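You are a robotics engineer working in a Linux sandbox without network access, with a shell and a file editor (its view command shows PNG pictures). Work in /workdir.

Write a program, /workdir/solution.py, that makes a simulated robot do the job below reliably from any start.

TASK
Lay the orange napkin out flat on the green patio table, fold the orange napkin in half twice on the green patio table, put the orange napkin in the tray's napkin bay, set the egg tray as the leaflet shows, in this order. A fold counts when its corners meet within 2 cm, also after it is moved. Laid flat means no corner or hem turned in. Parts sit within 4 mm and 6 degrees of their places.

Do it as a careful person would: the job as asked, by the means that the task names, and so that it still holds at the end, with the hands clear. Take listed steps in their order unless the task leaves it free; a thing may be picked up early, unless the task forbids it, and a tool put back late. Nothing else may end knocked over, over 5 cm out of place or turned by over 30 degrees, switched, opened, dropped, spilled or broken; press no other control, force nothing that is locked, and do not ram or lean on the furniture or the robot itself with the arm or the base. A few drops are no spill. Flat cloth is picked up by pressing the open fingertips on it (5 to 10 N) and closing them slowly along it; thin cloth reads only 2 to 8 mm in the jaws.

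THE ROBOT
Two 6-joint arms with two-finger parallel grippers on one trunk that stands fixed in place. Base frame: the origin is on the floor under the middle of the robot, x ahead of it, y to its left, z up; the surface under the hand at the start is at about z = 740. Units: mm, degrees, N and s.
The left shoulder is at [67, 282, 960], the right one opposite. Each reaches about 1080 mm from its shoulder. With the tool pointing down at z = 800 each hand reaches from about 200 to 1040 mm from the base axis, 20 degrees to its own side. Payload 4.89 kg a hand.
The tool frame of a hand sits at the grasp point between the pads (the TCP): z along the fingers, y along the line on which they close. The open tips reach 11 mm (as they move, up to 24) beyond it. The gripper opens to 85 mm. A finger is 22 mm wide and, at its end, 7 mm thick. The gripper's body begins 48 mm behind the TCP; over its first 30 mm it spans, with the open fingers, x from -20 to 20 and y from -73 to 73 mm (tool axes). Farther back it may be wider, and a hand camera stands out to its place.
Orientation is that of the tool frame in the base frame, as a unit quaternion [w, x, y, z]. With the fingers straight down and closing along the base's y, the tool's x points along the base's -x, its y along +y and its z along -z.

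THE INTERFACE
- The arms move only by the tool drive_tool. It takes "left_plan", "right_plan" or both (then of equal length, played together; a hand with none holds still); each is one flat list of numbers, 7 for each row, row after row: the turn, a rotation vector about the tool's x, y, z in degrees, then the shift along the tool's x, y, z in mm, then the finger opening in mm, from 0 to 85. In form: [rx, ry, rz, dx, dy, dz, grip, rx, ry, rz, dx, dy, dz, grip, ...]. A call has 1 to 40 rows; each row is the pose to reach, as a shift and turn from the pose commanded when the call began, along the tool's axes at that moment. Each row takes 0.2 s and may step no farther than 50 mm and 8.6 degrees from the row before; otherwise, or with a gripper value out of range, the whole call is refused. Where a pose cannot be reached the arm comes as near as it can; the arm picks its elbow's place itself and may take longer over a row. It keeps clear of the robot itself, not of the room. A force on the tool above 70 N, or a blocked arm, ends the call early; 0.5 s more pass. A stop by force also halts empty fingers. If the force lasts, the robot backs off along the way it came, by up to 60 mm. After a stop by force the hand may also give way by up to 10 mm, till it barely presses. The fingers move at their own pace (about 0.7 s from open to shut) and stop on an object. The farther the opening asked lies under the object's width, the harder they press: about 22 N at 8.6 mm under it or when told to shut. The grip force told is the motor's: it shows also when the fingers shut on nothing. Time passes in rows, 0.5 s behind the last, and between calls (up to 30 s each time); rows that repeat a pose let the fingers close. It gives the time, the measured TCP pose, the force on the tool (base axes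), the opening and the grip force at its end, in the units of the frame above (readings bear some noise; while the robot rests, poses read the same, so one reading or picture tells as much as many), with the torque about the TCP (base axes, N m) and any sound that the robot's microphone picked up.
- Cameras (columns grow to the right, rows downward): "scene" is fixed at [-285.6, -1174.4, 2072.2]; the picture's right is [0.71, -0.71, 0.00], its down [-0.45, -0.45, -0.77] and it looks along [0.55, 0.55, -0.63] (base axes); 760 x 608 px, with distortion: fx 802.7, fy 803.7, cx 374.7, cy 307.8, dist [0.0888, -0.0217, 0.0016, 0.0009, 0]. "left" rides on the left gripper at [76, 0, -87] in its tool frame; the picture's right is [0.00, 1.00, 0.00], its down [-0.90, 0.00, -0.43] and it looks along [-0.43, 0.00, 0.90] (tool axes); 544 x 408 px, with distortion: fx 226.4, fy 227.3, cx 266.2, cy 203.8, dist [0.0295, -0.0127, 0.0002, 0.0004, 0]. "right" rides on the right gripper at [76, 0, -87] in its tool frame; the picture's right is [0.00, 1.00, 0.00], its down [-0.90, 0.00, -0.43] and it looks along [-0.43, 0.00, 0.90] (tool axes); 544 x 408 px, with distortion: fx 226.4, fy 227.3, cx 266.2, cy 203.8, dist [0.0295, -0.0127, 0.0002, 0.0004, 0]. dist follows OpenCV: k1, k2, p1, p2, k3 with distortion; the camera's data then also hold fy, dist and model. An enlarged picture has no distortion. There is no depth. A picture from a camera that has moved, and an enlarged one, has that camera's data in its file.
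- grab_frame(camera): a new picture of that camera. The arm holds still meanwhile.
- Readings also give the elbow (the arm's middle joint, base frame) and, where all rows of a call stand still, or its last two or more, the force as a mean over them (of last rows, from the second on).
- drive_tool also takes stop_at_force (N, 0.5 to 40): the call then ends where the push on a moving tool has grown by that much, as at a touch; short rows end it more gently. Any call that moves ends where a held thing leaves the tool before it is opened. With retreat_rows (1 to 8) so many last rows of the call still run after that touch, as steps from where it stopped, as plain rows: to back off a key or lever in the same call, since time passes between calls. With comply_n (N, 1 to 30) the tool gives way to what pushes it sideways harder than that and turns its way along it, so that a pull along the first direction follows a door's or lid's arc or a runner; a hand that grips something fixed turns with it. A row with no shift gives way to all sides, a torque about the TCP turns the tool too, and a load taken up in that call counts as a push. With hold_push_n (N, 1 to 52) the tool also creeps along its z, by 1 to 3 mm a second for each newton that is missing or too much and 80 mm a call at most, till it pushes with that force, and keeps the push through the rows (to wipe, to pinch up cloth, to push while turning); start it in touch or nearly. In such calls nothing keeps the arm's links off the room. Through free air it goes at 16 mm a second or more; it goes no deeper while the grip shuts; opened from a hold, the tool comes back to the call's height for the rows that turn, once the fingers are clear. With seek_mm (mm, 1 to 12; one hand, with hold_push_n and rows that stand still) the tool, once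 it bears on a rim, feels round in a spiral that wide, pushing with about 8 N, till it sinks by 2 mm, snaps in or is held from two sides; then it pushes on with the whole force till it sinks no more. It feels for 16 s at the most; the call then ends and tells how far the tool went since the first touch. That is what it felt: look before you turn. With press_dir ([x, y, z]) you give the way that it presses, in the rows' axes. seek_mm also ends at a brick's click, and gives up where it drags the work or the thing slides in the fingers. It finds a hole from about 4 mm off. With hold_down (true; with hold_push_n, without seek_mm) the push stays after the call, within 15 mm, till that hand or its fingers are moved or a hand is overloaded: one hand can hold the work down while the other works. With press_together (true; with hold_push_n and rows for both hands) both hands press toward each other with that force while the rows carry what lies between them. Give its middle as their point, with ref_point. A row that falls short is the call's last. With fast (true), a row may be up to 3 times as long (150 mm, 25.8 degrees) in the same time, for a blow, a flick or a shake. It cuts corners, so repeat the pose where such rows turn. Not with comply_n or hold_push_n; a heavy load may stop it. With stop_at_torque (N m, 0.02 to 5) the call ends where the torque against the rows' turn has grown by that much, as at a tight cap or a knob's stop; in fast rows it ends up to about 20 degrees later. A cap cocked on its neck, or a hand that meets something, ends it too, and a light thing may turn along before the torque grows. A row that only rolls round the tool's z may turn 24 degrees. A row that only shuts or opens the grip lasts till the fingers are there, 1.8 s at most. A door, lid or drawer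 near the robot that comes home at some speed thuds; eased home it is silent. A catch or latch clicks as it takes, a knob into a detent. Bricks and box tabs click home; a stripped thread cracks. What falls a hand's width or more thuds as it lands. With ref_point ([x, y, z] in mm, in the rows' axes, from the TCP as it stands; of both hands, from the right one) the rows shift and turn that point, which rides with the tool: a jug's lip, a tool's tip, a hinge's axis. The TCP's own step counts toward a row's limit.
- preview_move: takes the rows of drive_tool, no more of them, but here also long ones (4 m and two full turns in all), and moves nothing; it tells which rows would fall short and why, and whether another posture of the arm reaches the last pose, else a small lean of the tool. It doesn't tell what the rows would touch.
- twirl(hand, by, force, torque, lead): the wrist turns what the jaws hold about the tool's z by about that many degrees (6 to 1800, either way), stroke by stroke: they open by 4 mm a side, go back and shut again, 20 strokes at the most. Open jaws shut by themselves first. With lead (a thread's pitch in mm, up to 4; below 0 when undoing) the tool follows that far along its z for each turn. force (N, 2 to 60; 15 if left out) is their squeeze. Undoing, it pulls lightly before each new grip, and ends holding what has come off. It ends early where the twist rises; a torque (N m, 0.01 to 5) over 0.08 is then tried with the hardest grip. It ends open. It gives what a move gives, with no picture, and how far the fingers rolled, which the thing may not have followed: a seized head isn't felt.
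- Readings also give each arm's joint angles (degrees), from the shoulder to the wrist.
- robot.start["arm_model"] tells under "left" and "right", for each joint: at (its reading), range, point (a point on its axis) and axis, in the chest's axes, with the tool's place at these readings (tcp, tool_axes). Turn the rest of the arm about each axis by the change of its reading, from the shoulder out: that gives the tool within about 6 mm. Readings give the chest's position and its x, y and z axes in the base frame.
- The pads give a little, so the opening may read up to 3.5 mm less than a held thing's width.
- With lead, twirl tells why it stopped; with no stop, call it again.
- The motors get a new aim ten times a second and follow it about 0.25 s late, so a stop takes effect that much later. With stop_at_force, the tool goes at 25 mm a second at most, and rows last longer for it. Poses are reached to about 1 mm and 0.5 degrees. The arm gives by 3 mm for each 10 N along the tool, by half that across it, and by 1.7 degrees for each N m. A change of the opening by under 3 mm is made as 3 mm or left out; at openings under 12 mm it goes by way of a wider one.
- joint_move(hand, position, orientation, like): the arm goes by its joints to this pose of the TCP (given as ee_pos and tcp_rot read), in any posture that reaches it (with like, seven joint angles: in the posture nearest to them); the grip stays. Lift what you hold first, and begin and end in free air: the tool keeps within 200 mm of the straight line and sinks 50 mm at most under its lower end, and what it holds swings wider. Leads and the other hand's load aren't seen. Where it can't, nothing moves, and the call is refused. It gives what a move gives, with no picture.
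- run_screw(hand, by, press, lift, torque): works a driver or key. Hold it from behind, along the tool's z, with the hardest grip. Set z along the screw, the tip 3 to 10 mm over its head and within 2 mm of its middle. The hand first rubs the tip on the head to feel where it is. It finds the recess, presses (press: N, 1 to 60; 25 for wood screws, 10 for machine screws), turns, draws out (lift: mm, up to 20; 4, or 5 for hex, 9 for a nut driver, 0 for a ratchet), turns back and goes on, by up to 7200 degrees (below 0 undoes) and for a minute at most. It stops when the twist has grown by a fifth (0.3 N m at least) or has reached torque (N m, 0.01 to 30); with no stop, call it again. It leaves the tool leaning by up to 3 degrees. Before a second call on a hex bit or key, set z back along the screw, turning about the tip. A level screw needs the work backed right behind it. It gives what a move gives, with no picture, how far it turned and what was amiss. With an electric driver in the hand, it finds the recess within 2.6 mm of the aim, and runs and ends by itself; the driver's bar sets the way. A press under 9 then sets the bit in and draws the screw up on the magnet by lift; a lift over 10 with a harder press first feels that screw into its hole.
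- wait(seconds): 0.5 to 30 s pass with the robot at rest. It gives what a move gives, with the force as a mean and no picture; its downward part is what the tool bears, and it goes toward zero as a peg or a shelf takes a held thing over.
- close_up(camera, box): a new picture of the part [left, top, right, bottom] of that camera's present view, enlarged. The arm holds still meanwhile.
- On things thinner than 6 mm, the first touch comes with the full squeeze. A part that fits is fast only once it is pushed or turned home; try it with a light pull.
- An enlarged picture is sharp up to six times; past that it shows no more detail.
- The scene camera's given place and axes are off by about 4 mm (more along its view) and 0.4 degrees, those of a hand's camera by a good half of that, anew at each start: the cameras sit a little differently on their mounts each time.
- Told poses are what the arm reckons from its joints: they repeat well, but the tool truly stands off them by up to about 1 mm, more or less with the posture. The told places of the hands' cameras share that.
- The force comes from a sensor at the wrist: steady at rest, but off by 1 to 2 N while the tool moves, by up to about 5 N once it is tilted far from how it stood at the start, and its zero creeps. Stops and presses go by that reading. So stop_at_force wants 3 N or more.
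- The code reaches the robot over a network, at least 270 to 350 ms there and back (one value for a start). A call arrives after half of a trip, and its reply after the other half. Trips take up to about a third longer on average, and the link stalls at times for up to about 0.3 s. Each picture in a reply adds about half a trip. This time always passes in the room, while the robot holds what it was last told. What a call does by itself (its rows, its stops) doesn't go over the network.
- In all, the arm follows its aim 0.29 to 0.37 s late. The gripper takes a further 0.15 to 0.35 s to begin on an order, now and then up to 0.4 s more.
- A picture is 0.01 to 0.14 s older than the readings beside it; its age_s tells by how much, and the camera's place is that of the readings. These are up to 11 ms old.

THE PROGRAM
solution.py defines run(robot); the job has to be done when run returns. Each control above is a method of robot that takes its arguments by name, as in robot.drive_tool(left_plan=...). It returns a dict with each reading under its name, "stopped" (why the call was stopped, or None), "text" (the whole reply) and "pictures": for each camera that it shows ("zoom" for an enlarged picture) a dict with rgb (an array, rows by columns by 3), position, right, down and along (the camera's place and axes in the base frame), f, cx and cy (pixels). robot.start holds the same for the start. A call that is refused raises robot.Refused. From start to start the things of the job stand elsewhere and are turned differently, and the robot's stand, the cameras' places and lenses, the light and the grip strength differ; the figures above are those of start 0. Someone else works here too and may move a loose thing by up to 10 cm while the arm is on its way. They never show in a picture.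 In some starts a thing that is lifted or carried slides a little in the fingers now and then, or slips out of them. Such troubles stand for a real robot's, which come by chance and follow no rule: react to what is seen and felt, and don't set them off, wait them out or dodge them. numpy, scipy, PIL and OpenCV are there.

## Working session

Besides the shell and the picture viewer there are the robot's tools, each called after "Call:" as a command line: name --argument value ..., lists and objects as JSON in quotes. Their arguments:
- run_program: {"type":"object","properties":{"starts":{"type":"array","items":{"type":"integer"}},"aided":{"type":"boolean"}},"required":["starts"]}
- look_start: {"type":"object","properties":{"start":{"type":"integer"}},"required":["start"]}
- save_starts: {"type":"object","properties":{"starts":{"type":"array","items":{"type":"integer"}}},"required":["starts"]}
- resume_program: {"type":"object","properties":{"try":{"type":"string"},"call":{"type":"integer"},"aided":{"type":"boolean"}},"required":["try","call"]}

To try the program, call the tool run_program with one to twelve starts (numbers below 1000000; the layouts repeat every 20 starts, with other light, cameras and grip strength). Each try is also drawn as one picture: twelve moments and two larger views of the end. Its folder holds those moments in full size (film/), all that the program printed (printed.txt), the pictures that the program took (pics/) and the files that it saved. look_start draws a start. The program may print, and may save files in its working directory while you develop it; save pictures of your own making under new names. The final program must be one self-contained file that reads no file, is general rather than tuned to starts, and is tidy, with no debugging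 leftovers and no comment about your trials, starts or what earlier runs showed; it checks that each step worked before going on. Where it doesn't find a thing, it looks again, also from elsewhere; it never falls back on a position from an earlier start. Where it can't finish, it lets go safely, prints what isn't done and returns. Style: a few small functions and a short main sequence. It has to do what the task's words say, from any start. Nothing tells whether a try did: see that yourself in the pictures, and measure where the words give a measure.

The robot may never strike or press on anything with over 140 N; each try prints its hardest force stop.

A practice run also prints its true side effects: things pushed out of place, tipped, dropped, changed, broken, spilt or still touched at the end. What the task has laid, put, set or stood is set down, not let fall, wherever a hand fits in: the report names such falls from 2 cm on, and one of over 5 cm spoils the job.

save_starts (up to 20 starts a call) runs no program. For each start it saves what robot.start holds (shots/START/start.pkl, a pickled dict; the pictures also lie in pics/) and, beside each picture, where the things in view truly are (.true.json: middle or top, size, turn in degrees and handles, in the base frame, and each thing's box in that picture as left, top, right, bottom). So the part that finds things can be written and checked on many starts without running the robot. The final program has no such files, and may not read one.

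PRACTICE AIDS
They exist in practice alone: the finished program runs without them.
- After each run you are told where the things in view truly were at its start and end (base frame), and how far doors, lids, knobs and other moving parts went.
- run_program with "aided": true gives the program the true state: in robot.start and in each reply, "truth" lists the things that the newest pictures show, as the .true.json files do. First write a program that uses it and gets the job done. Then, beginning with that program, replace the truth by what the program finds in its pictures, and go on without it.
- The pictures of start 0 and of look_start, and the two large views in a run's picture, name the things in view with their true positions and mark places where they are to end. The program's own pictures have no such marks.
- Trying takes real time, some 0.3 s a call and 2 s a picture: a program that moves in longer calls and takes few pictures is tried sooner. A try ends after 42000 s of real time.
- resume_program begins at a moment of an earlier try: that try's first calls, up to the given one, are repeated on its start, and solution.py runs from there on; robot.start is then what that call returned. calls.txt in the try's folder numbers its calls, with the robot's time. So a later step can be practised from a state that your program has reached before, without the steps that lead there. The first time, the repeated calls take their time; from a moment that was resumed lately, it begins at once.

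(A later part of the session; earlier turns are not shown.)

```bash
cd /workdir && grep WAY runs/049_start133/log.txt; cat x13.py x14.py xlib3.py
```

```text
   WAY in 0 28 0.25 785.0 32 {'centre': [650.0, 255.0, 751.0]} [649, 258]
   WAY back 1 32 0.25 786.0 32 {'centre': [648.0, 257.0, 751.0]} [649, 258]
   WAY d50 2 36 0.25 785.0 33 {'centre': [650.0, 255.0, 751.0]} [649, 258]
   WAY d90 3 40 0.25 786.0 32 {'centre': [651.0, 254.0, 751.0]} [649, 258]
   WAY old 4 44 0.25 786.0 32 {'centre': [645.0, 255.0, 752.0]} [649, 258]
# ways of laying the napkin into the bay, tried while it is held
import random
WAYS = {
 'old': ((140, 245, 35), (140, 200, 35), (100, 150, 35), (52, 90, 35), (20, 45, 35), (0, 17, 35)),
 'in': ((185, 245, 35), (185, 200, 35), (135, 150, 35), (80, 90, 35), (35, 45, 35), (10, 25, 35), (0, 17, 35)),
 'd50': ((230, 255, 35), (230, 200, 35), (180, 150, 35), (120, 90, 35), (70, 50, 35), (35, 32, 35), (0, 17, 35)),
 'd90': ((280, 255, 35), (280, 195, 35), (220, 140, 35), (150, 85, 35), (90, 50, 35), (40, 34, 35), (0, 17, 35)),
 'back': ((260, 265, -20), (260, 205, -20), (195, 150, -10), (125, 90, 10), (70, 50, 30), (35, 32, 35), (0, 17, 35)),
}
def carry_to_bay(arms, site, sheet):
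    def pose(end, course, ahead, height, lean=SLANT):
        return {LEFT: by_tip(at(end + ahead * direction(course), height), tool(course - 90, lean, course))}
    corner = min(sheet.corners.values(), key=lambda point: point[0])
    course = heading(sheet.middle - corner)
    start = corner + (site.front - MARGIN - corner[0]) * direction(course)
    take_overhang(arms, {LEFT: (start, tool(course - 90, SLANT, course))}, 30)
    if arms.holds(LEFT):
        lift = [pose(start, course, ahead, TABLE_Z + height) for ahead, height in ((10, 50), (50, 130), (120, 250))]
        course = heading(site.tray.axes.sum(0))
        end = site.tray.bay - (dist(start, sheet.middle) - 5) * direction(course)
        order = [*WAYS]; random.Random(int(abs(start).sum() * 100)).shuffle(order)
        for k, name in enumerate(order * ROUNDS):
            way = WAYS[name]
            if arms.move(*lift, pose(end, course, way[0][0], TRAY_FLOOR_Z + way[0][1], way[0][2]), step=25, rest=3): break
            if k < 5: arms.robot.close_up(camera='scene', box=[int(v) for v in np.clip(np.r_[project(SCENE, arms.position(LEFT) - 110 * UP) - 70, project(SCENE, arms.position(LEFT) - 110 * UP) + 70], 0, [760, 608] * 2)]) if SHOTS else 0
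            if arms.move(*(pose(end, course, a, TRAY_FLOOR_Z + h, l) for a, h, l in way[1:]), step=16): break
            arms.picture(LEFT, box_points(site.tray.bay - 110, site.tray.bay + 110))
            t = truth(arms.robot.last_truth, 'orange napkin')[0]; c = np.array(t['own_corners'], float)
            log('   WAY', name, k, arms.robot.n, t['lies_open'], t['top_z'], round(np.linalg.norm(c[:, None] - c[None], axis=2).max()), {a: b for a, b in t.items() if a in ('middle', 'centre', 'size')}, rnd(site.tray.bay))
            lift = [pose(end, course, ahead, TRAY_FLOOR_Z + height) for ahead, height in ((10, 55), (50, 130), (120, 250))]
    slip_off(arms, [LEFT])
ROUNDS, SHOTS = 1, True
_to = take_overhang
def take_overhang(arms, grips, o):
    r = _to(arms, grips, o); spread(arms, ' gripped %s' % [(arms.width(h), r[h]) for h in grips]); return r
def run(robot):
    global SCENE
    robot, arms, site = begin(robot, (730, -80)); site.front = 370.2; SCENE = robot.start['pictures']['scene']
    sheet = see_napkin(arms, site); spread(arms, "strip")
    fold = Fold(site, sheet, True, 0.0)
    fold.make(arms); let_go(arms, site)
    sheet = see_napkin(arms, site); print(sheet.neat(2)); spread(arms, 'fold2')
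    sheet = try_bay(arms, site, sheet); print(sheet.neat(3)); spread(arms, 'bay')
class XSite:
    def __init__(s,T): s.front,s.lane=T[0]-355,T[1]+10; s.spread=np.array([.88*s.front+246,s.lane]); s.tray=Tray(np.array(T)+[-142,338],0,(0,0)); s.things=[]
def SNAP(arms): pass
def begin(robot,T,err=None):
    robot=Spy(robot); arms=Arms(robot); site=XSite(T)
    for h,e in (err or {}).items(): arms.mount_error[h]=tool(90).inv().apply(at(np.array(e)/2,0))
    return robot,arms,site
def corners(arms):
    return np.array(truth(arms.robot.now,'orange napkin')[0]['own_corners'],float)
def spread(arms,tag=''):
    c=corners(arms); d=c[:,None]-c[None]
    print(tag,str(rnd(c)).replace(' ',''),'xy',round(np.linalg.norm(d[...,:2],axis=2).max()),'3d',round(np.linalg.norm(d,axis=2).max()),'top',truth(arms.robot.now,'orange napkin')[0]['top_z'])
def ridge(arms,hand,xy,yaw,opening=30,push=7):
    def pose(w,z): return by_tip(at(xy,TABLE_Z+z),tool(yaw),w,w)
    arms.move({hand:pose(opening,130)},{hand:pose(opening,36)}); arms.go(hand,*pose(opening,-6),step=4,stop_at_force=3.5)
    fl=arms.position(hand)[2]-pose(opening,0)[0][2]
    arms.play({hand:[pose(w,fl) for w in [opening]*3+[*np.linspace(opening,0,9)[1:],0]]},hold_push_n=push)
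    arms.move({hand:(arms.position(hand)+.5*UP,None,None)},rest=2)
def side_shot(arms,hand,point,yaw,lean=45,d=170,half=45):
    lean=min(lean,60)
    rotation=tool(yaw,lean-25,yaw); m=arms.mount[hand]
    arms.bring(hand,(point-rotation.apply(m['position']+d*unit(m['along']-.25*m['down'])),rotation,OPEN))
    return arms.picture(hand,box_points(point[:2]-half,point[:2]+half,point[2]))
def hang_fold(arms,site,sheet):
    ax,ay=sheet.axes; near=RIGHT if sheet.middle[1]>105 else LEFT; far=OTHER[near]
    pn=(sheet.corners[-1,-1]+sheet.corners[-1,1])/2; pf=(sheet.corners[1,-1]+sheet.corners[1,1])/2
    yaw=closing_yaw(ax,90); arms.go(far,*park_pose(far))
    pinch(arms,{near:(pn,-ax,yaw)},2)
    tn=pn+32*ax; tf=pf-17*ax
    def N(dy,z,lean=0): return by_tip(at(tn+dy*ay,TABLE_Z+z),leaning(yaw,45*ax-lean*ay))
    def F(dy,z,lean=0): return by_tip(at(tf+dy*ay,TABLE_Z+z),leaning(closing_yaw(ay,0),-lean*ay))
    arms.move({near:(arms.position(near)+7*UP,None,None)},{near:N(0,12)})
    ridge(arms,far,tf,closing_yaw(ay,0))
    P=lambda *a:{near:N(*a),far:F(*a)}
    arms.move(P(0,30),P(0,185),step=15,rest=2); arms.robot.grab_frame(camera='scene')
    arms.move(P(-130,185),step=20,rest=3)
    arms.move(P(-95,150),P(-40,110,8),P(20,62,20),P(65,28,30),P(85,14,30),step=15)
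    arms.robot.grab_frame(camera='scene')
    arms.move({h:(None,None,24) for h in HANDS},rest=2)
    arms.move(*({h:(arms.position(h)-d*arms.rotation(h).apply(UP)+z*UP,None,None) for h in HANDS} for d,z in((30,0),(60,50))),step=20)
def carry2(arms,site,point,normal,lead,back,yaw0,hang,deeper=0):
    """grip, turn so that `normal` becomes heading `lead`, lay into the bay; back = napkin middle from the grip point, in (normal, across) axes"""
    yaw=closing_yaw(normal,yaw0); h0=heading(normal); out=direction(lead); turn=wrapped(lead-h0)
    pinch(arms,{LEFT:(point,normal,yaw)},4,deeper); spread(arms,'pinched w%s'%arms.width(LEFT))
    start=arms.position(LEFT)[:2]; end=site.tray.bay-back[0]*out-back[1]*across(out)-(flap(4)+deeper-4)*out
    def pose(xy,z,lean,f=1): return {LEFT:by_tip(at(xy,TABLE_Z+z),tool(yaw+f*turn,lean,h0+f*turn+180))}
    far=end-(hang+110)*out
    arms.move(pose(start,30,5,0),pose(start+15*normal,hang*.6,15,0),pose(start+15*normal,hang+25,15,.1),pose(far,hang+25,15),step=20,rest=3); spread(arms,'hanging')
    arms.move(*(pose(end-b*out,z,l) for b,z,l in((hang+70,hang-10,15),(hang*.75,hang*.62,15),(70,65,22),(35,36,25),(0,22,25))),step=18); spread(arms,'laid')
    slip_off(arms,[LEFT],28)
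def after(arms,site):
    let_go(arms,site); see_bay(arms,site.tray); spread(arms,'BAY')
def touch(arms,hand,pose,push):
    """pose(z) -> lower till touch; gives floor offset"""
    arms.go(hand,*pose(-6),step=4,stop_at_force=3)
    return arms.position(hand)[2]-pose(0)[0][2]
def wipe(arms,hand,c,out,side,floor,yaw):
    P=lambda d,z:{hand:by_tip(at(c-d*out+12*side,floor+z),tool(yaw),0)}
    arms.move(P(60,90),P(60,18)); arms.move(P(52,11),P(30,8),P(14,7),step=6); arms.move(P(14,60),rest=2)
def nudge(arms,hand,p,shift,floor,yaw,push=4):
    P=lambda xy,z:by_tip(at(xy,floor+z),tool(yaw),0)
    arms.move({hand:P(p,70)},{hand:P(p,16)}); fl=touch(arms,hand,lambda z:P(p,z),push)
    n=int(np.linalg.norm(shift)/3)+1
    arms.play({hand:[P(p+shift*k/n,fl) for k in [0,*range(n+1),n]]},hold_push_n=push)
    arms.move({hand:P(p+shift,60)},rest=2); log('floor',fl)
def iron(arms,hand,c,out,side,floor,yaw,w=34,close=20,inset=7,push=6):
    P=lambda d,z,g:by_tip(at(c-(inset+d+w-g/2)*out+11*side,floor+z),tool(yaw),g,g)
    arms.move({hand:P(40,90,w)},{hand:P(40,18,w)}); arms.move({hand:P(34,11,w)},{hand:P(15,8,w)},{hand:P(0,7,w)},step=6)
    fl=touch(arms,hand,lambda z:P(0,z,w),push)
    gs=[w]*3+[*np.linspace(w,w-close,6)[1:]]+[w-close]*3
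    arms.play({hand:[P(0,fl,g) for g in gs]},hold_push_n=push); arms.picture(hand,box_points(c-40,c+60,floor+8))
    fl=arms.position(hand)[2]-P(0,0,w-close)[0][2]
    arms.play({hand:[P(0,fl,g) for g in [*np.linspace(w-close,w,6)[1:]]+[w]*3]},hold_push_n=push)
    arms.move({hand:P(0,60,w)},rest=2)
def press(arms,hand,xy,yaw,w,floor=TABLE_Z,push=12):
    P=lambda z:by_tip(at(xy,floor+z),tool(yaw),w,w)
    arms.move({hand:P(70)},{hand:P(22)}); arms.go(hand,*P(-4),step=4,stop_at_force=push); log('pressed to',round(arms.position(hand)[2]-P(0)[0][2],1))
    arms.move({hand:P(50)})
def corner_drag(arms,site,s,H=60,deeper=4,lean=20,h0=45):
    n=unit(s.axes.sum(0)); yaw=closing_yaw(n,-45)
    pinch(arms,{LEFT:(s.corners[1,1]-5*n,n,yaw)},4,deeper); spread(arms,'pinched w%s'%arms.width(LEFT))
    d=unit(site.tray.axes.sum(0)); start=arms.position(LEFT)[:2]; end=site.tray.bay+(111-flap(4)-deeper)*d+3*across(-d)
    def pose(xy,z,l,h): return {LEFT:by_tip(at(xy,TABLE_Z+z),tool(h-90,l,h+180))}
    e=direction(52); A=end-240*e
    arms.move(pose(start,25,5,heading(n)),pose(start+30*direction(80),H-10,lean,60),pose((start+A)/2+[0,30],H,lean,75),pose(A,H+5,lean,60),step=20); spread(arms,'at rim w%s'%arms.width(LEFT))
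    arms.move(pose(end-170*e,H+15,lean,52),pose(end-90*e,H+5,lean,52),pose(end-35*e,40,25,52),pose(end,22,25,52),step=18); spread(arms,'laid')
    slip_off(arms,[LEFT],28)
def scene(arms, p, half=110):
    v = arms.robot.start['pictures']['scene']; px = project(v, np.vstack([box_points(np.array(p[:2]) - half, np.array(p[:2]) + half, z) for z in (745, p[2])]))
    arms.robot.close_up(camera='scene', box=[int(x) for x in (*np.maximum(px.min(0),0), *np.minimum(px.max(0),[760,608]))])
```

```bash
cd /workdir && wc -l src/*.py && cat src/a_base.py src/b_site.py
```

```text
  336 src/a_base.py
  153 src/b_site.py
  373 src/c_cloth.py
  183 src/d_fold.py
   46 src/dev.py
  384 src/e_parts.py
   28 src/f_main.py
 1503 total
"""Lay the napkin flat, fold it twice, put it in the tray's bay and set the egg tray."""
import itertools
import math

import cv2
import numpy as np
from scipy.ndimage import maximum_filter1d
from scipy.optimize import least_squares
from scipy.spatial.transform import Rotation

LEFT, RIGHT = "left", "right"
HANDS = (LEFT, RIGHT)
SIDE = {LEFT: 1, RIGHT: -1}
OTHER = {LEFT: RIGHT, RIGHT: LEFT}
TABLE_Z = 740.0
OPEN = 85.0
CRAMPED = 640.0  # with more reach than this to spare, an arm is folded up as far as it goes
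UP = np.array([0.0, 0.0, 1.0])
EDGE_SAMPLES = 90


class Unfinished(Exception):
    """A step of the job could not be done."""


# ---------------------------------------------------------------- geometry

def unit(v):
    return np.asarray(v, float) / max(np.linalg.norm(v), 1e-9)


def heading(v):
    return math.degrees(math.atan2(v[1], v[0]))


def direction(degrees):
    return np.array([math.cos(math.radians(degrees)), math.sin(math.radians(degrees))])


def across(v):
    return np.array([-v[1], v[0]])


def at(xy, z):
    return np.insert(np.asarray(xy, float)[..., :2], 2, z, axis=-1)


def dist(a, b):
    return float(np.linalg.norm(np.asarray(a, float)[:2] - np.asarray(b, float)[:2]))


def tool(yaw=0.0, lean=0.0, toward=0.0):
    """Fingers down, then leaning their tips toward a heading. At yaw 0 they close along y, with the camera behind."""
    tilt = Rotation.from_rotvec(at(lean * direction(toward - 90), 0), degrees=True)
    return tilt * Rotation.from_euler("z", yaw, degrees=True) * Rotation.from_quat([0, 1, 0, 0])


def leaning(yaw, lean):
    """The same, with the lean as a level vector in degrees."""
    return tool(yaw, float(np.linalg.norm(lean)), heading(lean))


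def wrapped(degrees):
    return (degrees + 180) % 360 - 180


def closing_yaw(line, near):
    """The yaw nearest to `near` at which the fingers close along `line`."""
    return (heading(line) - near) % 180 - 90 + near


def tip_length(opening):
    """How far the fingertips stand beyond the TCP."""
    return math.sqrt(57.15 ** 2 - (opening / 2 - 5.5) ** 2) - 32.5


def by_tip(tip, rotation, grip=None, opening=0.0):
    """The pose that brings the fingertips to a point."""
    return tip - tip_length(opening) * rotation.apply(UP), rotation, grip


def arm_base(hand):
    return np.array([60.0, 420.0 * SIDE[hand], 960.0])


def spare_reach(hand, position, rotation=None):
    """By how many mm the arm could stretch beyond this pose."""
    fingers = -UP if rotation is None else rotation.apply(UP)
    wrist = np.asarray(position, float) - 242 * fingers - arm_base(hand)
    radius = max(np.linalg.norm(wrist[:2]), 140.0)
    out = at(direction(heading(wrist) + SIDE[hand] * math.degrees(math.asin(130 / radius))), 0)
    forward = unit(np.cross(np.cross(out, UP), fingers))
    return 812 - math.hypot((wrist - 100 * forward) @ out, (wrist - 100 * forward)[2])


# ---------------------------------------------------------------- motion

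class Arms:
    """Moves the hands through poses in the base frame and keeps the newest readings."""

    def __init__(self, robot):
        self.robot = robot
        self.reading = robot.start
        self.grip = {h: 0.0 if self.reading[h + "_grasp_force"] > 3 else min(OPEN, self.width(h)) for h in HANDS}
        self.mount = {h: mount_of(robot.start, h) for h in HANDS}
        self.mount_error = {h: np.zeros(3) for h in HANDS}
        self.green = {h: table_colour(robot.start["pictures"][h]["rgb"]) for h in HANDS}

    def position(self, hand):
        return np.array(self.reading[hand + "_ee_pos"], float)

    def rotation(self, hand):
        return Rotation.from_quat(np.roll(self.reading[hand + "_tcp_rot"], -1))

    def width(self, hand):
        return self.reading[hand + "_width"]

    def holds(self, hand):
        return self.grip[hand] < self.width(hand) - 1.0 and self.reading[hand + "_grasp_force"] > 1.0

    def move(self, *stops, step=45.0, rest=0, **options):
        """Go through stops {hand: (position, rotation, grip)}, None keeping a value. Tells why it stopped early."""
        hands = [h for h in HANDS if any(h in stop for stop in stops)]
        now = {h: (self.position(h), self.rotation(h), self.grip[h]) for h in hands}
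        rows = {h: [] for h in hands}
        for stop in stops:
            aim = {h: [old if new is None else new for new, old in zip(stop.get(h, now[h]), now[h])] for h in hands}
            turn = {h: self.blend(now[h][1], aim[h][1]) for h in hands}
            count = math.ceil(max(max(np.linalg.norm(aim[h][0] - now[h][0]) / step, turn[h][1] / 7.5, 1) for h in hands))
            for h, k in itertools.product(hands, range(1, count + 1)):
                a = k / count
                rows[h].append((now[h][0] + a * (aim[h][0] - now[h][0]), turn[h][0](a), now[h][2] + a * (aim[h][2] - now[h][2])))
            now = aim
        return self.play({h: r + r[-1:] * rest for h, r in rows.items()}, **options)

    @staticmethod
    def blend(start, end):
        """A blend of two orientations whose yaw never passes the wrist's end stop, and its length in degrees."""
        def split(rotation):
            lean = Rotation.align_vectors([rotation.apply(UP)], [-UP])[0]
            return np.array([*lean.as_rotvec(degrees=True)[:2], heading(-(lean.inv() * rotation).apply([1, 0, 0]))])
        a, b = split(start), split(end)

        def blend(t):
            x, y, yaw = a + t * (b - a)
            return Rotation.from_rotvec([x, y, 0], degrees=True) * tool(yaw)
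        steps = [(blend(t / 8).inv() * blend((t + 1) / 8)).magnitude() for t in range(8)]
        return blend, math.degrees(8 * max(steps))

    def play(self, rows, **options):
        """Drive the rows {hand: [(position, rotation, grip), ...]} as they are."""
        for first in range(0, len(next(iter(rows.values()))), 40):
            plans = {}
            for hand, poses in rows.items():
                origin, back = self.position(hand), self.rotation(hand).inv()
                if first and np.linalg.norm(poses[first - 1][0] - origin) > 4:
                    return "fell short"
                plans[hand + "_plan"] = [float(v) for p, r, g in poses[first:first + 40]
                                         for v in (*(back * r).as_rotvec(degrees=True), *back.apply(p - origin), np.clip(g, 0, OPEN))]
            self.reading = self.robot.drive_tool(**plans, **options)
            for hand in rows:
                self.grip[hand] = plans[hand + "_plan"][-1]
            if self.reading["stopped"]:
                return self.reading["stopped"]
        return None

    def go(self, hand, position=None, rotation=None, grip=None, **options):
        return self.move({hand: (position, rotation, grip)}, **options)

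    def bring(self, hand, pose):
        """Move one hand to a pose while the other makes way."""
        return self.move({hand: pose, OTHER[hand]: park_pose(OTHER[hand])})

    def picture(self, hand, points=None):
        """A picture from a hand's camera, enlarged round the points if any are given."""
        rotation = self.rotation(hand)
        if points is None:
            view = self.robot.grab_frame(camera=hand)["pictures"][hand]
        else:
            size = np.array(self.mount[hand]["rgb"].shape[1::-1])
            pixels = project(self.mount[hand], rotation.inv().apply(points - self.position(hand)))
            low, high = np.clip(pixels.min(0), 0, size - 20), np.clip(pixels.max(0), 20, size)
            view = self.robot.close_up(camera=hand, box=[int(v) for v in (*low, *np.maximum(high, low + 20))])["pictures"]["zoom"]
        return {**view, "position": view["position"] - rotation.apply(self.mount_error[hand]), "green": self.green[hand]}


# ---------------------------------------------------------------- pictures

def mount_of(reading, hand):
    """A hand camera's data in the frame of its tool."""
    view = reading["pictures"][hand]
    back = Rotation.from_quat(np.roll(reading[hand + "_tcp_rot"], -1)).inv()
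    axes = {key: back.apply(np.array(view[key])) for key in ("right", "down", "along")}
    return {**view, **axes, "position": back.apply(view["position"] - np.array(reading[hand + "_ee_pos"]))}


def project(view, points):
    """The pixels at which points of the base frame show."""
    offset = np.asarray(points, float) - view["position"]
    depth = np.maximum(offset @ view["along"], 1.0)
    x, y = np.clip(offset @ view["right"] / depth, -1.7, 1.7), np.clip(offset @ view["down"] / depth, -1.7, 1.7)
    if view.get("dist") is not None:
        k1, k2, p1, p2, k3 = view["dist"]
        r = x * x + y * y
        gain = 1 + r * (k1 + r * (k2 + r * k3))
        x, y = x * gain + 2 * p1 * x * y + p2 * (r + 2 * x * x), y * gain + p1 * (r + 2 * y * y) + 2 * p2 * x * y
    return np.stack([view["f"] * x + view["cx"], view.get("fy", view["f"]) * y + view["cy"]], -1)


def onto(view, points, z):
    """Where the lines of sight to points cross a level plane."""
    rays = points - view["position"]
    return view["position"][:2] + rays[..., :2] * (z - view["position"][2]) / rays[..., 2:]


def shades(rgb):
    """Red over green, blue over green and green itself, as logarithms."""
    red, green, blue = np.moveaxis(np.log(cv2.GaussianBlur(rgb.astype(np.float32), (0, 0), 0.7) + 4), -1, 0)
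    return np.dstack([red - green, blue - green, green])


def table_colour(rgb):
    """The shades of the green table in a picture, which take in the camera's colour cast."""
    pixels = shades(rgb).reshape(-1, 3)
    return np.median(pixels[(pixels[:, 0] < -0.07) & (pixels[:, 1] < 0.05) & (pixels[:, 2] > 3.8)], axis=0)


class Map:
    """A picture laid onto a level plane, rows along x and columns along y, its shades measured from the table's."""

    def __init__(self, view, low, high, z=TABLE_Z, cell=1.0):
        self.low, self.cell = np.array(low[:2], float), cell
        self.xy = np.stack(np.meshgrid(*(np.arange(low[i], high[i], cell) for i in (0, 1)), indexing="ij"), -1)
        pixels = project(view, np.dstack([self.xy, np.full(self.xy.shape[:2], z)])).astype(np.float32)
        self.seen = ((pixels > 1) & (pixels < np.array(view["rgb"].shape[1::-1]) - 2)).all(-1)
        self.red, self.blue, self.light = np.moveaxis(cv2.remap(shades(view["rgb"]), pixels, None, cv2.INTER_LINEAR) - view["green"], -1, 0)
        self.table = self.seen & (np.hypot(self.red, self.blue) < 0.12)
        if self.table.mean() > 0.1:
            self.light -= np.median(self.light[self.table])

    def outline(self, mask):
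        contours = cv2.findContours(mask.astype(np.uint8), cv2.RETR_EXTERNAL, cv2.CHAIN_APPROX_NONE)[0]
        return self.low + self.cell * max(contours, key=cv2.contourArea)[:, 0, ::-1]

    def filled(self, outline):
        cells = np.round(16 * (outline - self.low)[:, ::-1] / self.cell).astype(np.int32)
        return cv2.fillPoly(np.zeros(self.seen.shape, np.uint8), [cells], 1, shift=4) > 0

    def blobs(self, mask, least):
        """The outlines of the mask's pieces that cover at least so many square millimetres."""
        contours = cv2.findContours((mask & self.seen).astype(np.uint8), cv2.RETR_EXTERNAL, cv2.CHAIN_APPROX_NONE)[0]
        return [self.low + self.cell * c[::-1, 0, ::-1] for c in contours if cv2.contourArea(c) * self.cell ** 2 > least]

    def pieces(self, mask, neck):
        """The outlines of the mask's pieces. What is too long for one thing is cut apart at ever wider necks."""
        size = int(neck / self.cell) | 1
        for outline in self.blobs(mask, 170):
            cores = self.blobs(morph(self.filled(outline), cv2.MORPH_ERODE, size), 4) if box_of(outline)[2] > 70 and neck < 36 else []
            parts = [morph(self.filled(core), cv2.MORPH_DILATE, size) for core in cores]
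            yield from [piece for part in parts for piece in self.pieces(part, neck + 8)] or [outline]


def area(outline):
    return cv2.contourArea(outline.astype(np.float32))


def box_of(outline):
    """The middle of the smallest rectangle round an outline, its short and long side, and the long side's heading."""
    middle, (first, second), turn = cv2.minAreaRect(outline.astype(np.float32))
    return np.array(middle), min(first, second), max(first, second), turn + (90 if second > first else 0)


def morph(mask, operation, size):
    disc = cv2.getStructuringElement(cv2.MORPH_ELLIPSE, (size, size))
    return cv2.morphologyEx(mask.astype(np.uint8), operation, disc) > 0


def look_pose(arms, hand, target, height, yaw=0.0):
    """A pose in reach from which the camera has the target in the part of its view that the fingers leave free."""
    mount = arms.mount[hand]
    free = unit(mount["along"] - 0.3 * mount["down"])
    upright = tool(yaw, math.degrees(math.atan2(free[0], free[2])), yaw)
    for pull in range(0, 400, 20):
        eye = at(target[:2] + pull * unit(arm_base(hand)[:2] - target[:2]), target[2] + height)
        rotation = Rotation.align_vectors([unit(target - eye)], [upright.apply(free)])[0] * upright
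        position = eye - rotation.apply(mount["position"])
        if spare_reach(hand, position, rotation) > 20:
            break
    return position, rotation, OPEN


def park_pose(hand):
    return np.array([430.0, 480.0 * SIDE[hand], 1060.0]), tool(), OPEN


def box_points(low, high, z=TABLE_Z):
    return np.array([[x, y, z] for x in (low[0], high[0]) for y in (low[1], high[1])])


def hull_of(view, points):
    """The corners of a convex body's outline in a picture, with the outward normals and lengths of its sides."""
    pixels = project(view, points)
    corners = pixels[cv2.convexHull(pixels.astype(np.float32), returnPoints=False)[:, 0]]
    sides = np.roll(corners, -1, 0) - corners
    lengths = np.linalg.norm(sides, axis=1)
    return corners, sides[:, ::-1] * [1, -1] / np.maximum(lengths, 1e-9)[:, None], lengths


def edges_near(view, image, points, span):
    """The sharpest changes of colour within a span of pixels of a convex body's outline, all round it."""
    corners, normals, lengths = hull_of(view, points)
    run = np.r_[0, lengths.cumsum()]
    places = np.linspace(0, run[-1], EDGE_SAMPLES, endpoint=False)
    spots = np.stack([np.interp(places, run, np.r_[c, c[0]]) for c in corners.T], -1)
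    offsets = np.arange(-span - 1, span + 1.01, 0.25)[:, None]
    lines = spots[:, None] + offsets * normals[np.searchsorted(run, places, "right") - 1, None]
    colours = cv2.remap(image, lines.astype(np.float32), None, cv2.INTER_CUBIC, borderMode=cv2.BORDER_REPLICATE)
    steps = np.linalg.norm(colours[:, 8:] - colours[:, :-8], axis=2)
    best = (steps * np.linspace(1, 2, steps.shape[1])).argmax(1)
    return lines[np.arange(len(lines)), best + 4][(steps.max(1) > 5) & (best > 0) & (best < steps.shape[1] - 1)]


def fit(view, body, start, spans):
    """The values for which body(values) has its outline on the picture's edges, and the share of the outline that has."""
    image = cv2.GaussianBlur(view["rgb"].astype(np.float32), (0, 0), 1.2)
    values = start = np.array(start, float)
    scale = view["f"] / np.linalg.norm(body(values).mean(0) - view["position"])
    for span in spans:
        edges = edges_near(view, image, body(values), span * scale)

        def misses(trial):
            corners, normals, _ = hull_of(view, body(trial))
            return np.r_[((edges[:, None] - corners) * normals).sum(-1).max(1) / scale, 0.05 * (trial - start)]
        result = least_squares(misses, values, bounds=(start - 28, start + 28), loss="cauchy", f_scale=0.2 * span, max_nfev=12)
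        values = result.x
    return values, np.sum(np.abs(result.fun[:len(edges)]) < 0.4 * spans[-1]) / EDGE_SAMPLES


# ---------------------------------------------------------------- the table and the tray

TRAY_HALF, BAY_HALF = np.array([173.0, 112.0]), 103.0
TRAY_RIM_Z, INSERT_Z, TRAY_FLOOR_Z = 766.0, 758.0, 746.0
LOOK_Z = 890.0
COLOURS = {  # the height at which a colour mostly shows, the least width of a part of it, and its test
    "blue": (782, 26, lambda m: m.blue - m.red > 0.25),
    "pale": (776, 24, lambda m: (m.red > 0.08) & (m.red < 0.33) & (m.blue > 0.0) & (m.light > -0.03)),
    "dark": (786, 14, lambda m: (m.red > 0.09) & (m.red < 0.3) & (m.blue > 0.06) & (m.light < -0.08)),
    "ochre": (768, 26, lambda m: (m.red - m.blue > 0.4) & (m.red < 0.6) & (m.blue < -0.12)
              | (m.red > 0.12) & (m.red < 0.4) & (m.blue < -0.02) & (m.light > 0.12) | (m.red > 0.3) & (m.light < -0.9)),
}


class Tray:
    """The tray's middle and axes: the first points from the holes to the bay, the second to the left."""

    def __init__(self, point, turn, offset):
        self.axes = np.array([direction(turn), direction(turn + 90)])
        self.middle = point - np.asarray(offset) @ self.axes
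        self.bay = self.spot((61, 0))

    def spot(self, offset):
        return self.middle + np.asarray(offset) @ self.axes

    def covers(self, xy, margin=0):
        return (np.abs((xy - self.middle) @ self.axes.T) < TRAY_HALF + margin).all(-1)


class Thing:
    """Something small that stands about, as far as an overview tells."""

    def __init__(self, colour, xy):
        self.colour, self.xy, self.floor, self.top = colour, xy, TABLE_Z, TABLE_Z + 57
        self.name, self.kind, self.placed, self.likeness = None, None, False, {}


class Site:
    """What is known of the table: its front edge, the tray, the lane and the spot for the napkin, and the things beside it."""

    def __init__(self, arms):
        self.things = []
        self.tray, self.front = find_tray(arms)
        self.lane = self.tray.middle[1] - 328
        self.spread = np.array([0.88 * self.front + 246, self.lane])

    def survey(self, arms, hand, shift=(0, 0)):
        """Look over one hand's part of the table and note anew what stands there."""
        low, high = np.array([[-20, -640], [520, 230]] if hand == RIGHT else [[-20, -330], [520, 600]]) + [self.front, self.lane]
        target = np.array([self.front + 225, self.lane + (-260 if hand == RIGHT else 160)]) + shift
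        arms.bring(hand, look_pose(arms, hand, at(target, TABLE_Z), 560))
        self.note(arms.picture(hand, box_points((low[0], target[1] - 340), (high[0], target[1] + 340))), low, high)

    def note(self, view, low, high):
        self.things = [thing for thing in self.things if thing.placed]
        self.ground = Map(view, low, high, cell=2.0)
        free = morph(self.ground.table, cv2.MORPH_CLOSE, 5)
        for thing, outline in things_in(view, low, high, self.tray):
            if all(dist(thing.xy, other.xy) > 30 for other in self.things if other.placed):
                self.things.append(thing)
                free |= morph(self.ground.filled(outline), cv2.MORPH_DILATE, 13) & ~self.tray.covers(self.ground.xy)
        self.distance = 2 * cv2.distanceTransform(np.pad(morph(free, cv2.MORPH_CLOSE, 5), 1).astype(np.uint8), cv2.DIST_L2, 5)[1:-1, 1:-1]

    def room(self, xy, but=None):
        """How far a point of the table is from whatever else is there."""
        row, column = np.clip((xy - self.ground.low) / 2, 0, np.array(self.distance.shape) - 1).astype(int)
        return min([self.distance[row, column]] + [dist(xy, thing.xy) - 24 for thing in self.things if thing is not but])

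    def highest(self, xy, but):
        """The top of the highest thing near a point."""
        return max([TRAY_RIM_Z] + [thing.top for thing in self.things if thing is not but and dist(xy, thing.xy) < 95])

    def free_spot(self, thing, near, room, allowed):
        """The allowed spot with so much room that lies nearest to a point; failing that, a tighter one."""
        spots = [xy for xy in self.ground.xy[::7, ::7].reshape(-1, 2) if allowed(xy)]
        if not spots:
            raise Unfinished("there is no room on the table")
        return min(spots, key=lambda xy: dist(xy, near) + 25 * max(0, room - self.room(xy, thing)))


def things_in(view, low, high, tray):
    """The small coloured things that a view shows on the table or in the tray, each with its outline on the table."""
    for colour, (z, least, test) in COLOURS.items():
        plan = Map(view, low, high, z, 1.5)
        over_table, bare = onto(view, at(plan.xy, z), TABLE_Z)[..., 0] > low[0] + 26, plan.table | (plan.red - plan.blue > 0.85) & (colour != "ochre")
        for outline in plan.pieces(morph(test(plan), cv2.MORPH_OPEN, 5), least):
            middle, short, long, _ = box_of(outline)
            if long > 85 or short < least or not low[0] + 32 < middle[0] < high[0] - 42:
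                continue
            inside = plan.filled(outline)
            ring = morph(inside, cv2.MORPH_DILATE, 15) & ~morph(inside, cv2.MORPH_DILATE, 7) & over_table
            if bare[ring].sum() > max(0.45 * ring.sum(), 100) or (tray.covers(middle, -10) and colour != "ochre"):
                thing, hollow = Thing(colour, middle), (plan.light[inside] < -0.7).mean()
                thing.likeness = {"egg": short - 37, "salt": 37 - short, "honey": hollow - 0.05, "lid": 0.05 - hollow}
                yield thing, onto(view, at(outline, z), TABLE_Z)


def tray_in(view):
    """The tray, found by its dark insert, or None."""
    plan = Map(view, (200, -150), (1100, 750), INSERT_Z, 1.5)
    insert = morph((plan.red > 0.28) & (plan.blue > -0.07) & (plan.light < 0.05), cv2.MORPH_OPEN, 3)
    for outline in plan.blobs(morph(insert, cv2.MORPH_CLOSE, 3), 11000):
        middle, short, long, turn = box_of(outline)
        if abs(short - 122) < 22 and abs(long - 206) < 22:
            return Tray(middle, turn % 180 - 90, (-103, 0))
    return None


def find_tray(arms):
    """The tray, from afar and then from near by, and the x of the table's front edge."""
    for target in ((530, 320), (700, 320), (480, 200), (620, 480)):
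        arms.bring(LEFT, look_pose(arms, LEFT, at(target, TABLE_Z), 580))
        tray = tray_in(arms.picture(LEFT))
        if tray:
            arms.go(LEFT, *look_pose(arms, LEFT, at(tray.spot((-130, 0)), TABLE_Z), 360))
            view = arms.picture(LEFT)
            tray = tray_in(view) or tray
            ground = Map(view, tray.middle - [400, 330], tray.middle - [150, 120])
            rows = morph(ground.table, cv2.MORPH_CLOSE, 9).mean(1) > 0.3
            return tray, ground.xy[np.flatnonzero(~rows).max(initial=0), 0, 0] + 4
    raise Unfinished("the tray is not to be seen")


def feel_front(arms, site):
    """Note where exactly the table's front edge is, by a light touch with the side of the shut fingers."""
    def pose(back, height):
        return {RIGHT: by_tip(np.array([site.front - back, site.lane - 100, TABLE_Z + height]), tool(), 0)}
    arms.move({**pose(26, 160), LEFT: park_pose(LEFT)}, pose(26, -14))
    if arms.move(pose(0, -14), step=2, stop_at_force=3):
        log('   front', site.front, arms.position(RIGHT)[0] + 11)
        site.front = arms.position(RIGHT)[0] + 11
    arms.move(pose(26, -14), pose(26, 160), {RIGHT: park_pose(RIGHT)})


def look_down(arms, hand, xy, yaw):
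    """An enlarged picture from straight above a point, or from as nearly above it as the arm reaches."""
    rotation = tool(yaw)
    position = at(xy - rotation.apply(arms.mount[hand]["position"] - arms.mount_error[hand])[:2], LOOK_Z)
    while spare_reach(hand, position) < 12:
        position -= 10 * at(unit((position - arm_base(hand))[:2]), 0)
    arms.bring(hand, (position, rotation, None if arms.holds(hand) else OPEN))
    return arms.picture(hand, box_points(xy - 55, xy + 55, TABLE_Z + 35))


def calibrate(arms, hand, measure):
    """Measure one spot with the hand turned both ways: half the difference is the camera's offset on its mount."""
    first, second = measure(90), measure(-90)
    if first is None or second is None or dist(first, second) > 16:
        return False
    arms.mount_error[hand] += tool(90).inv().apply(at((first - second) / 2, 0))
    return True
```

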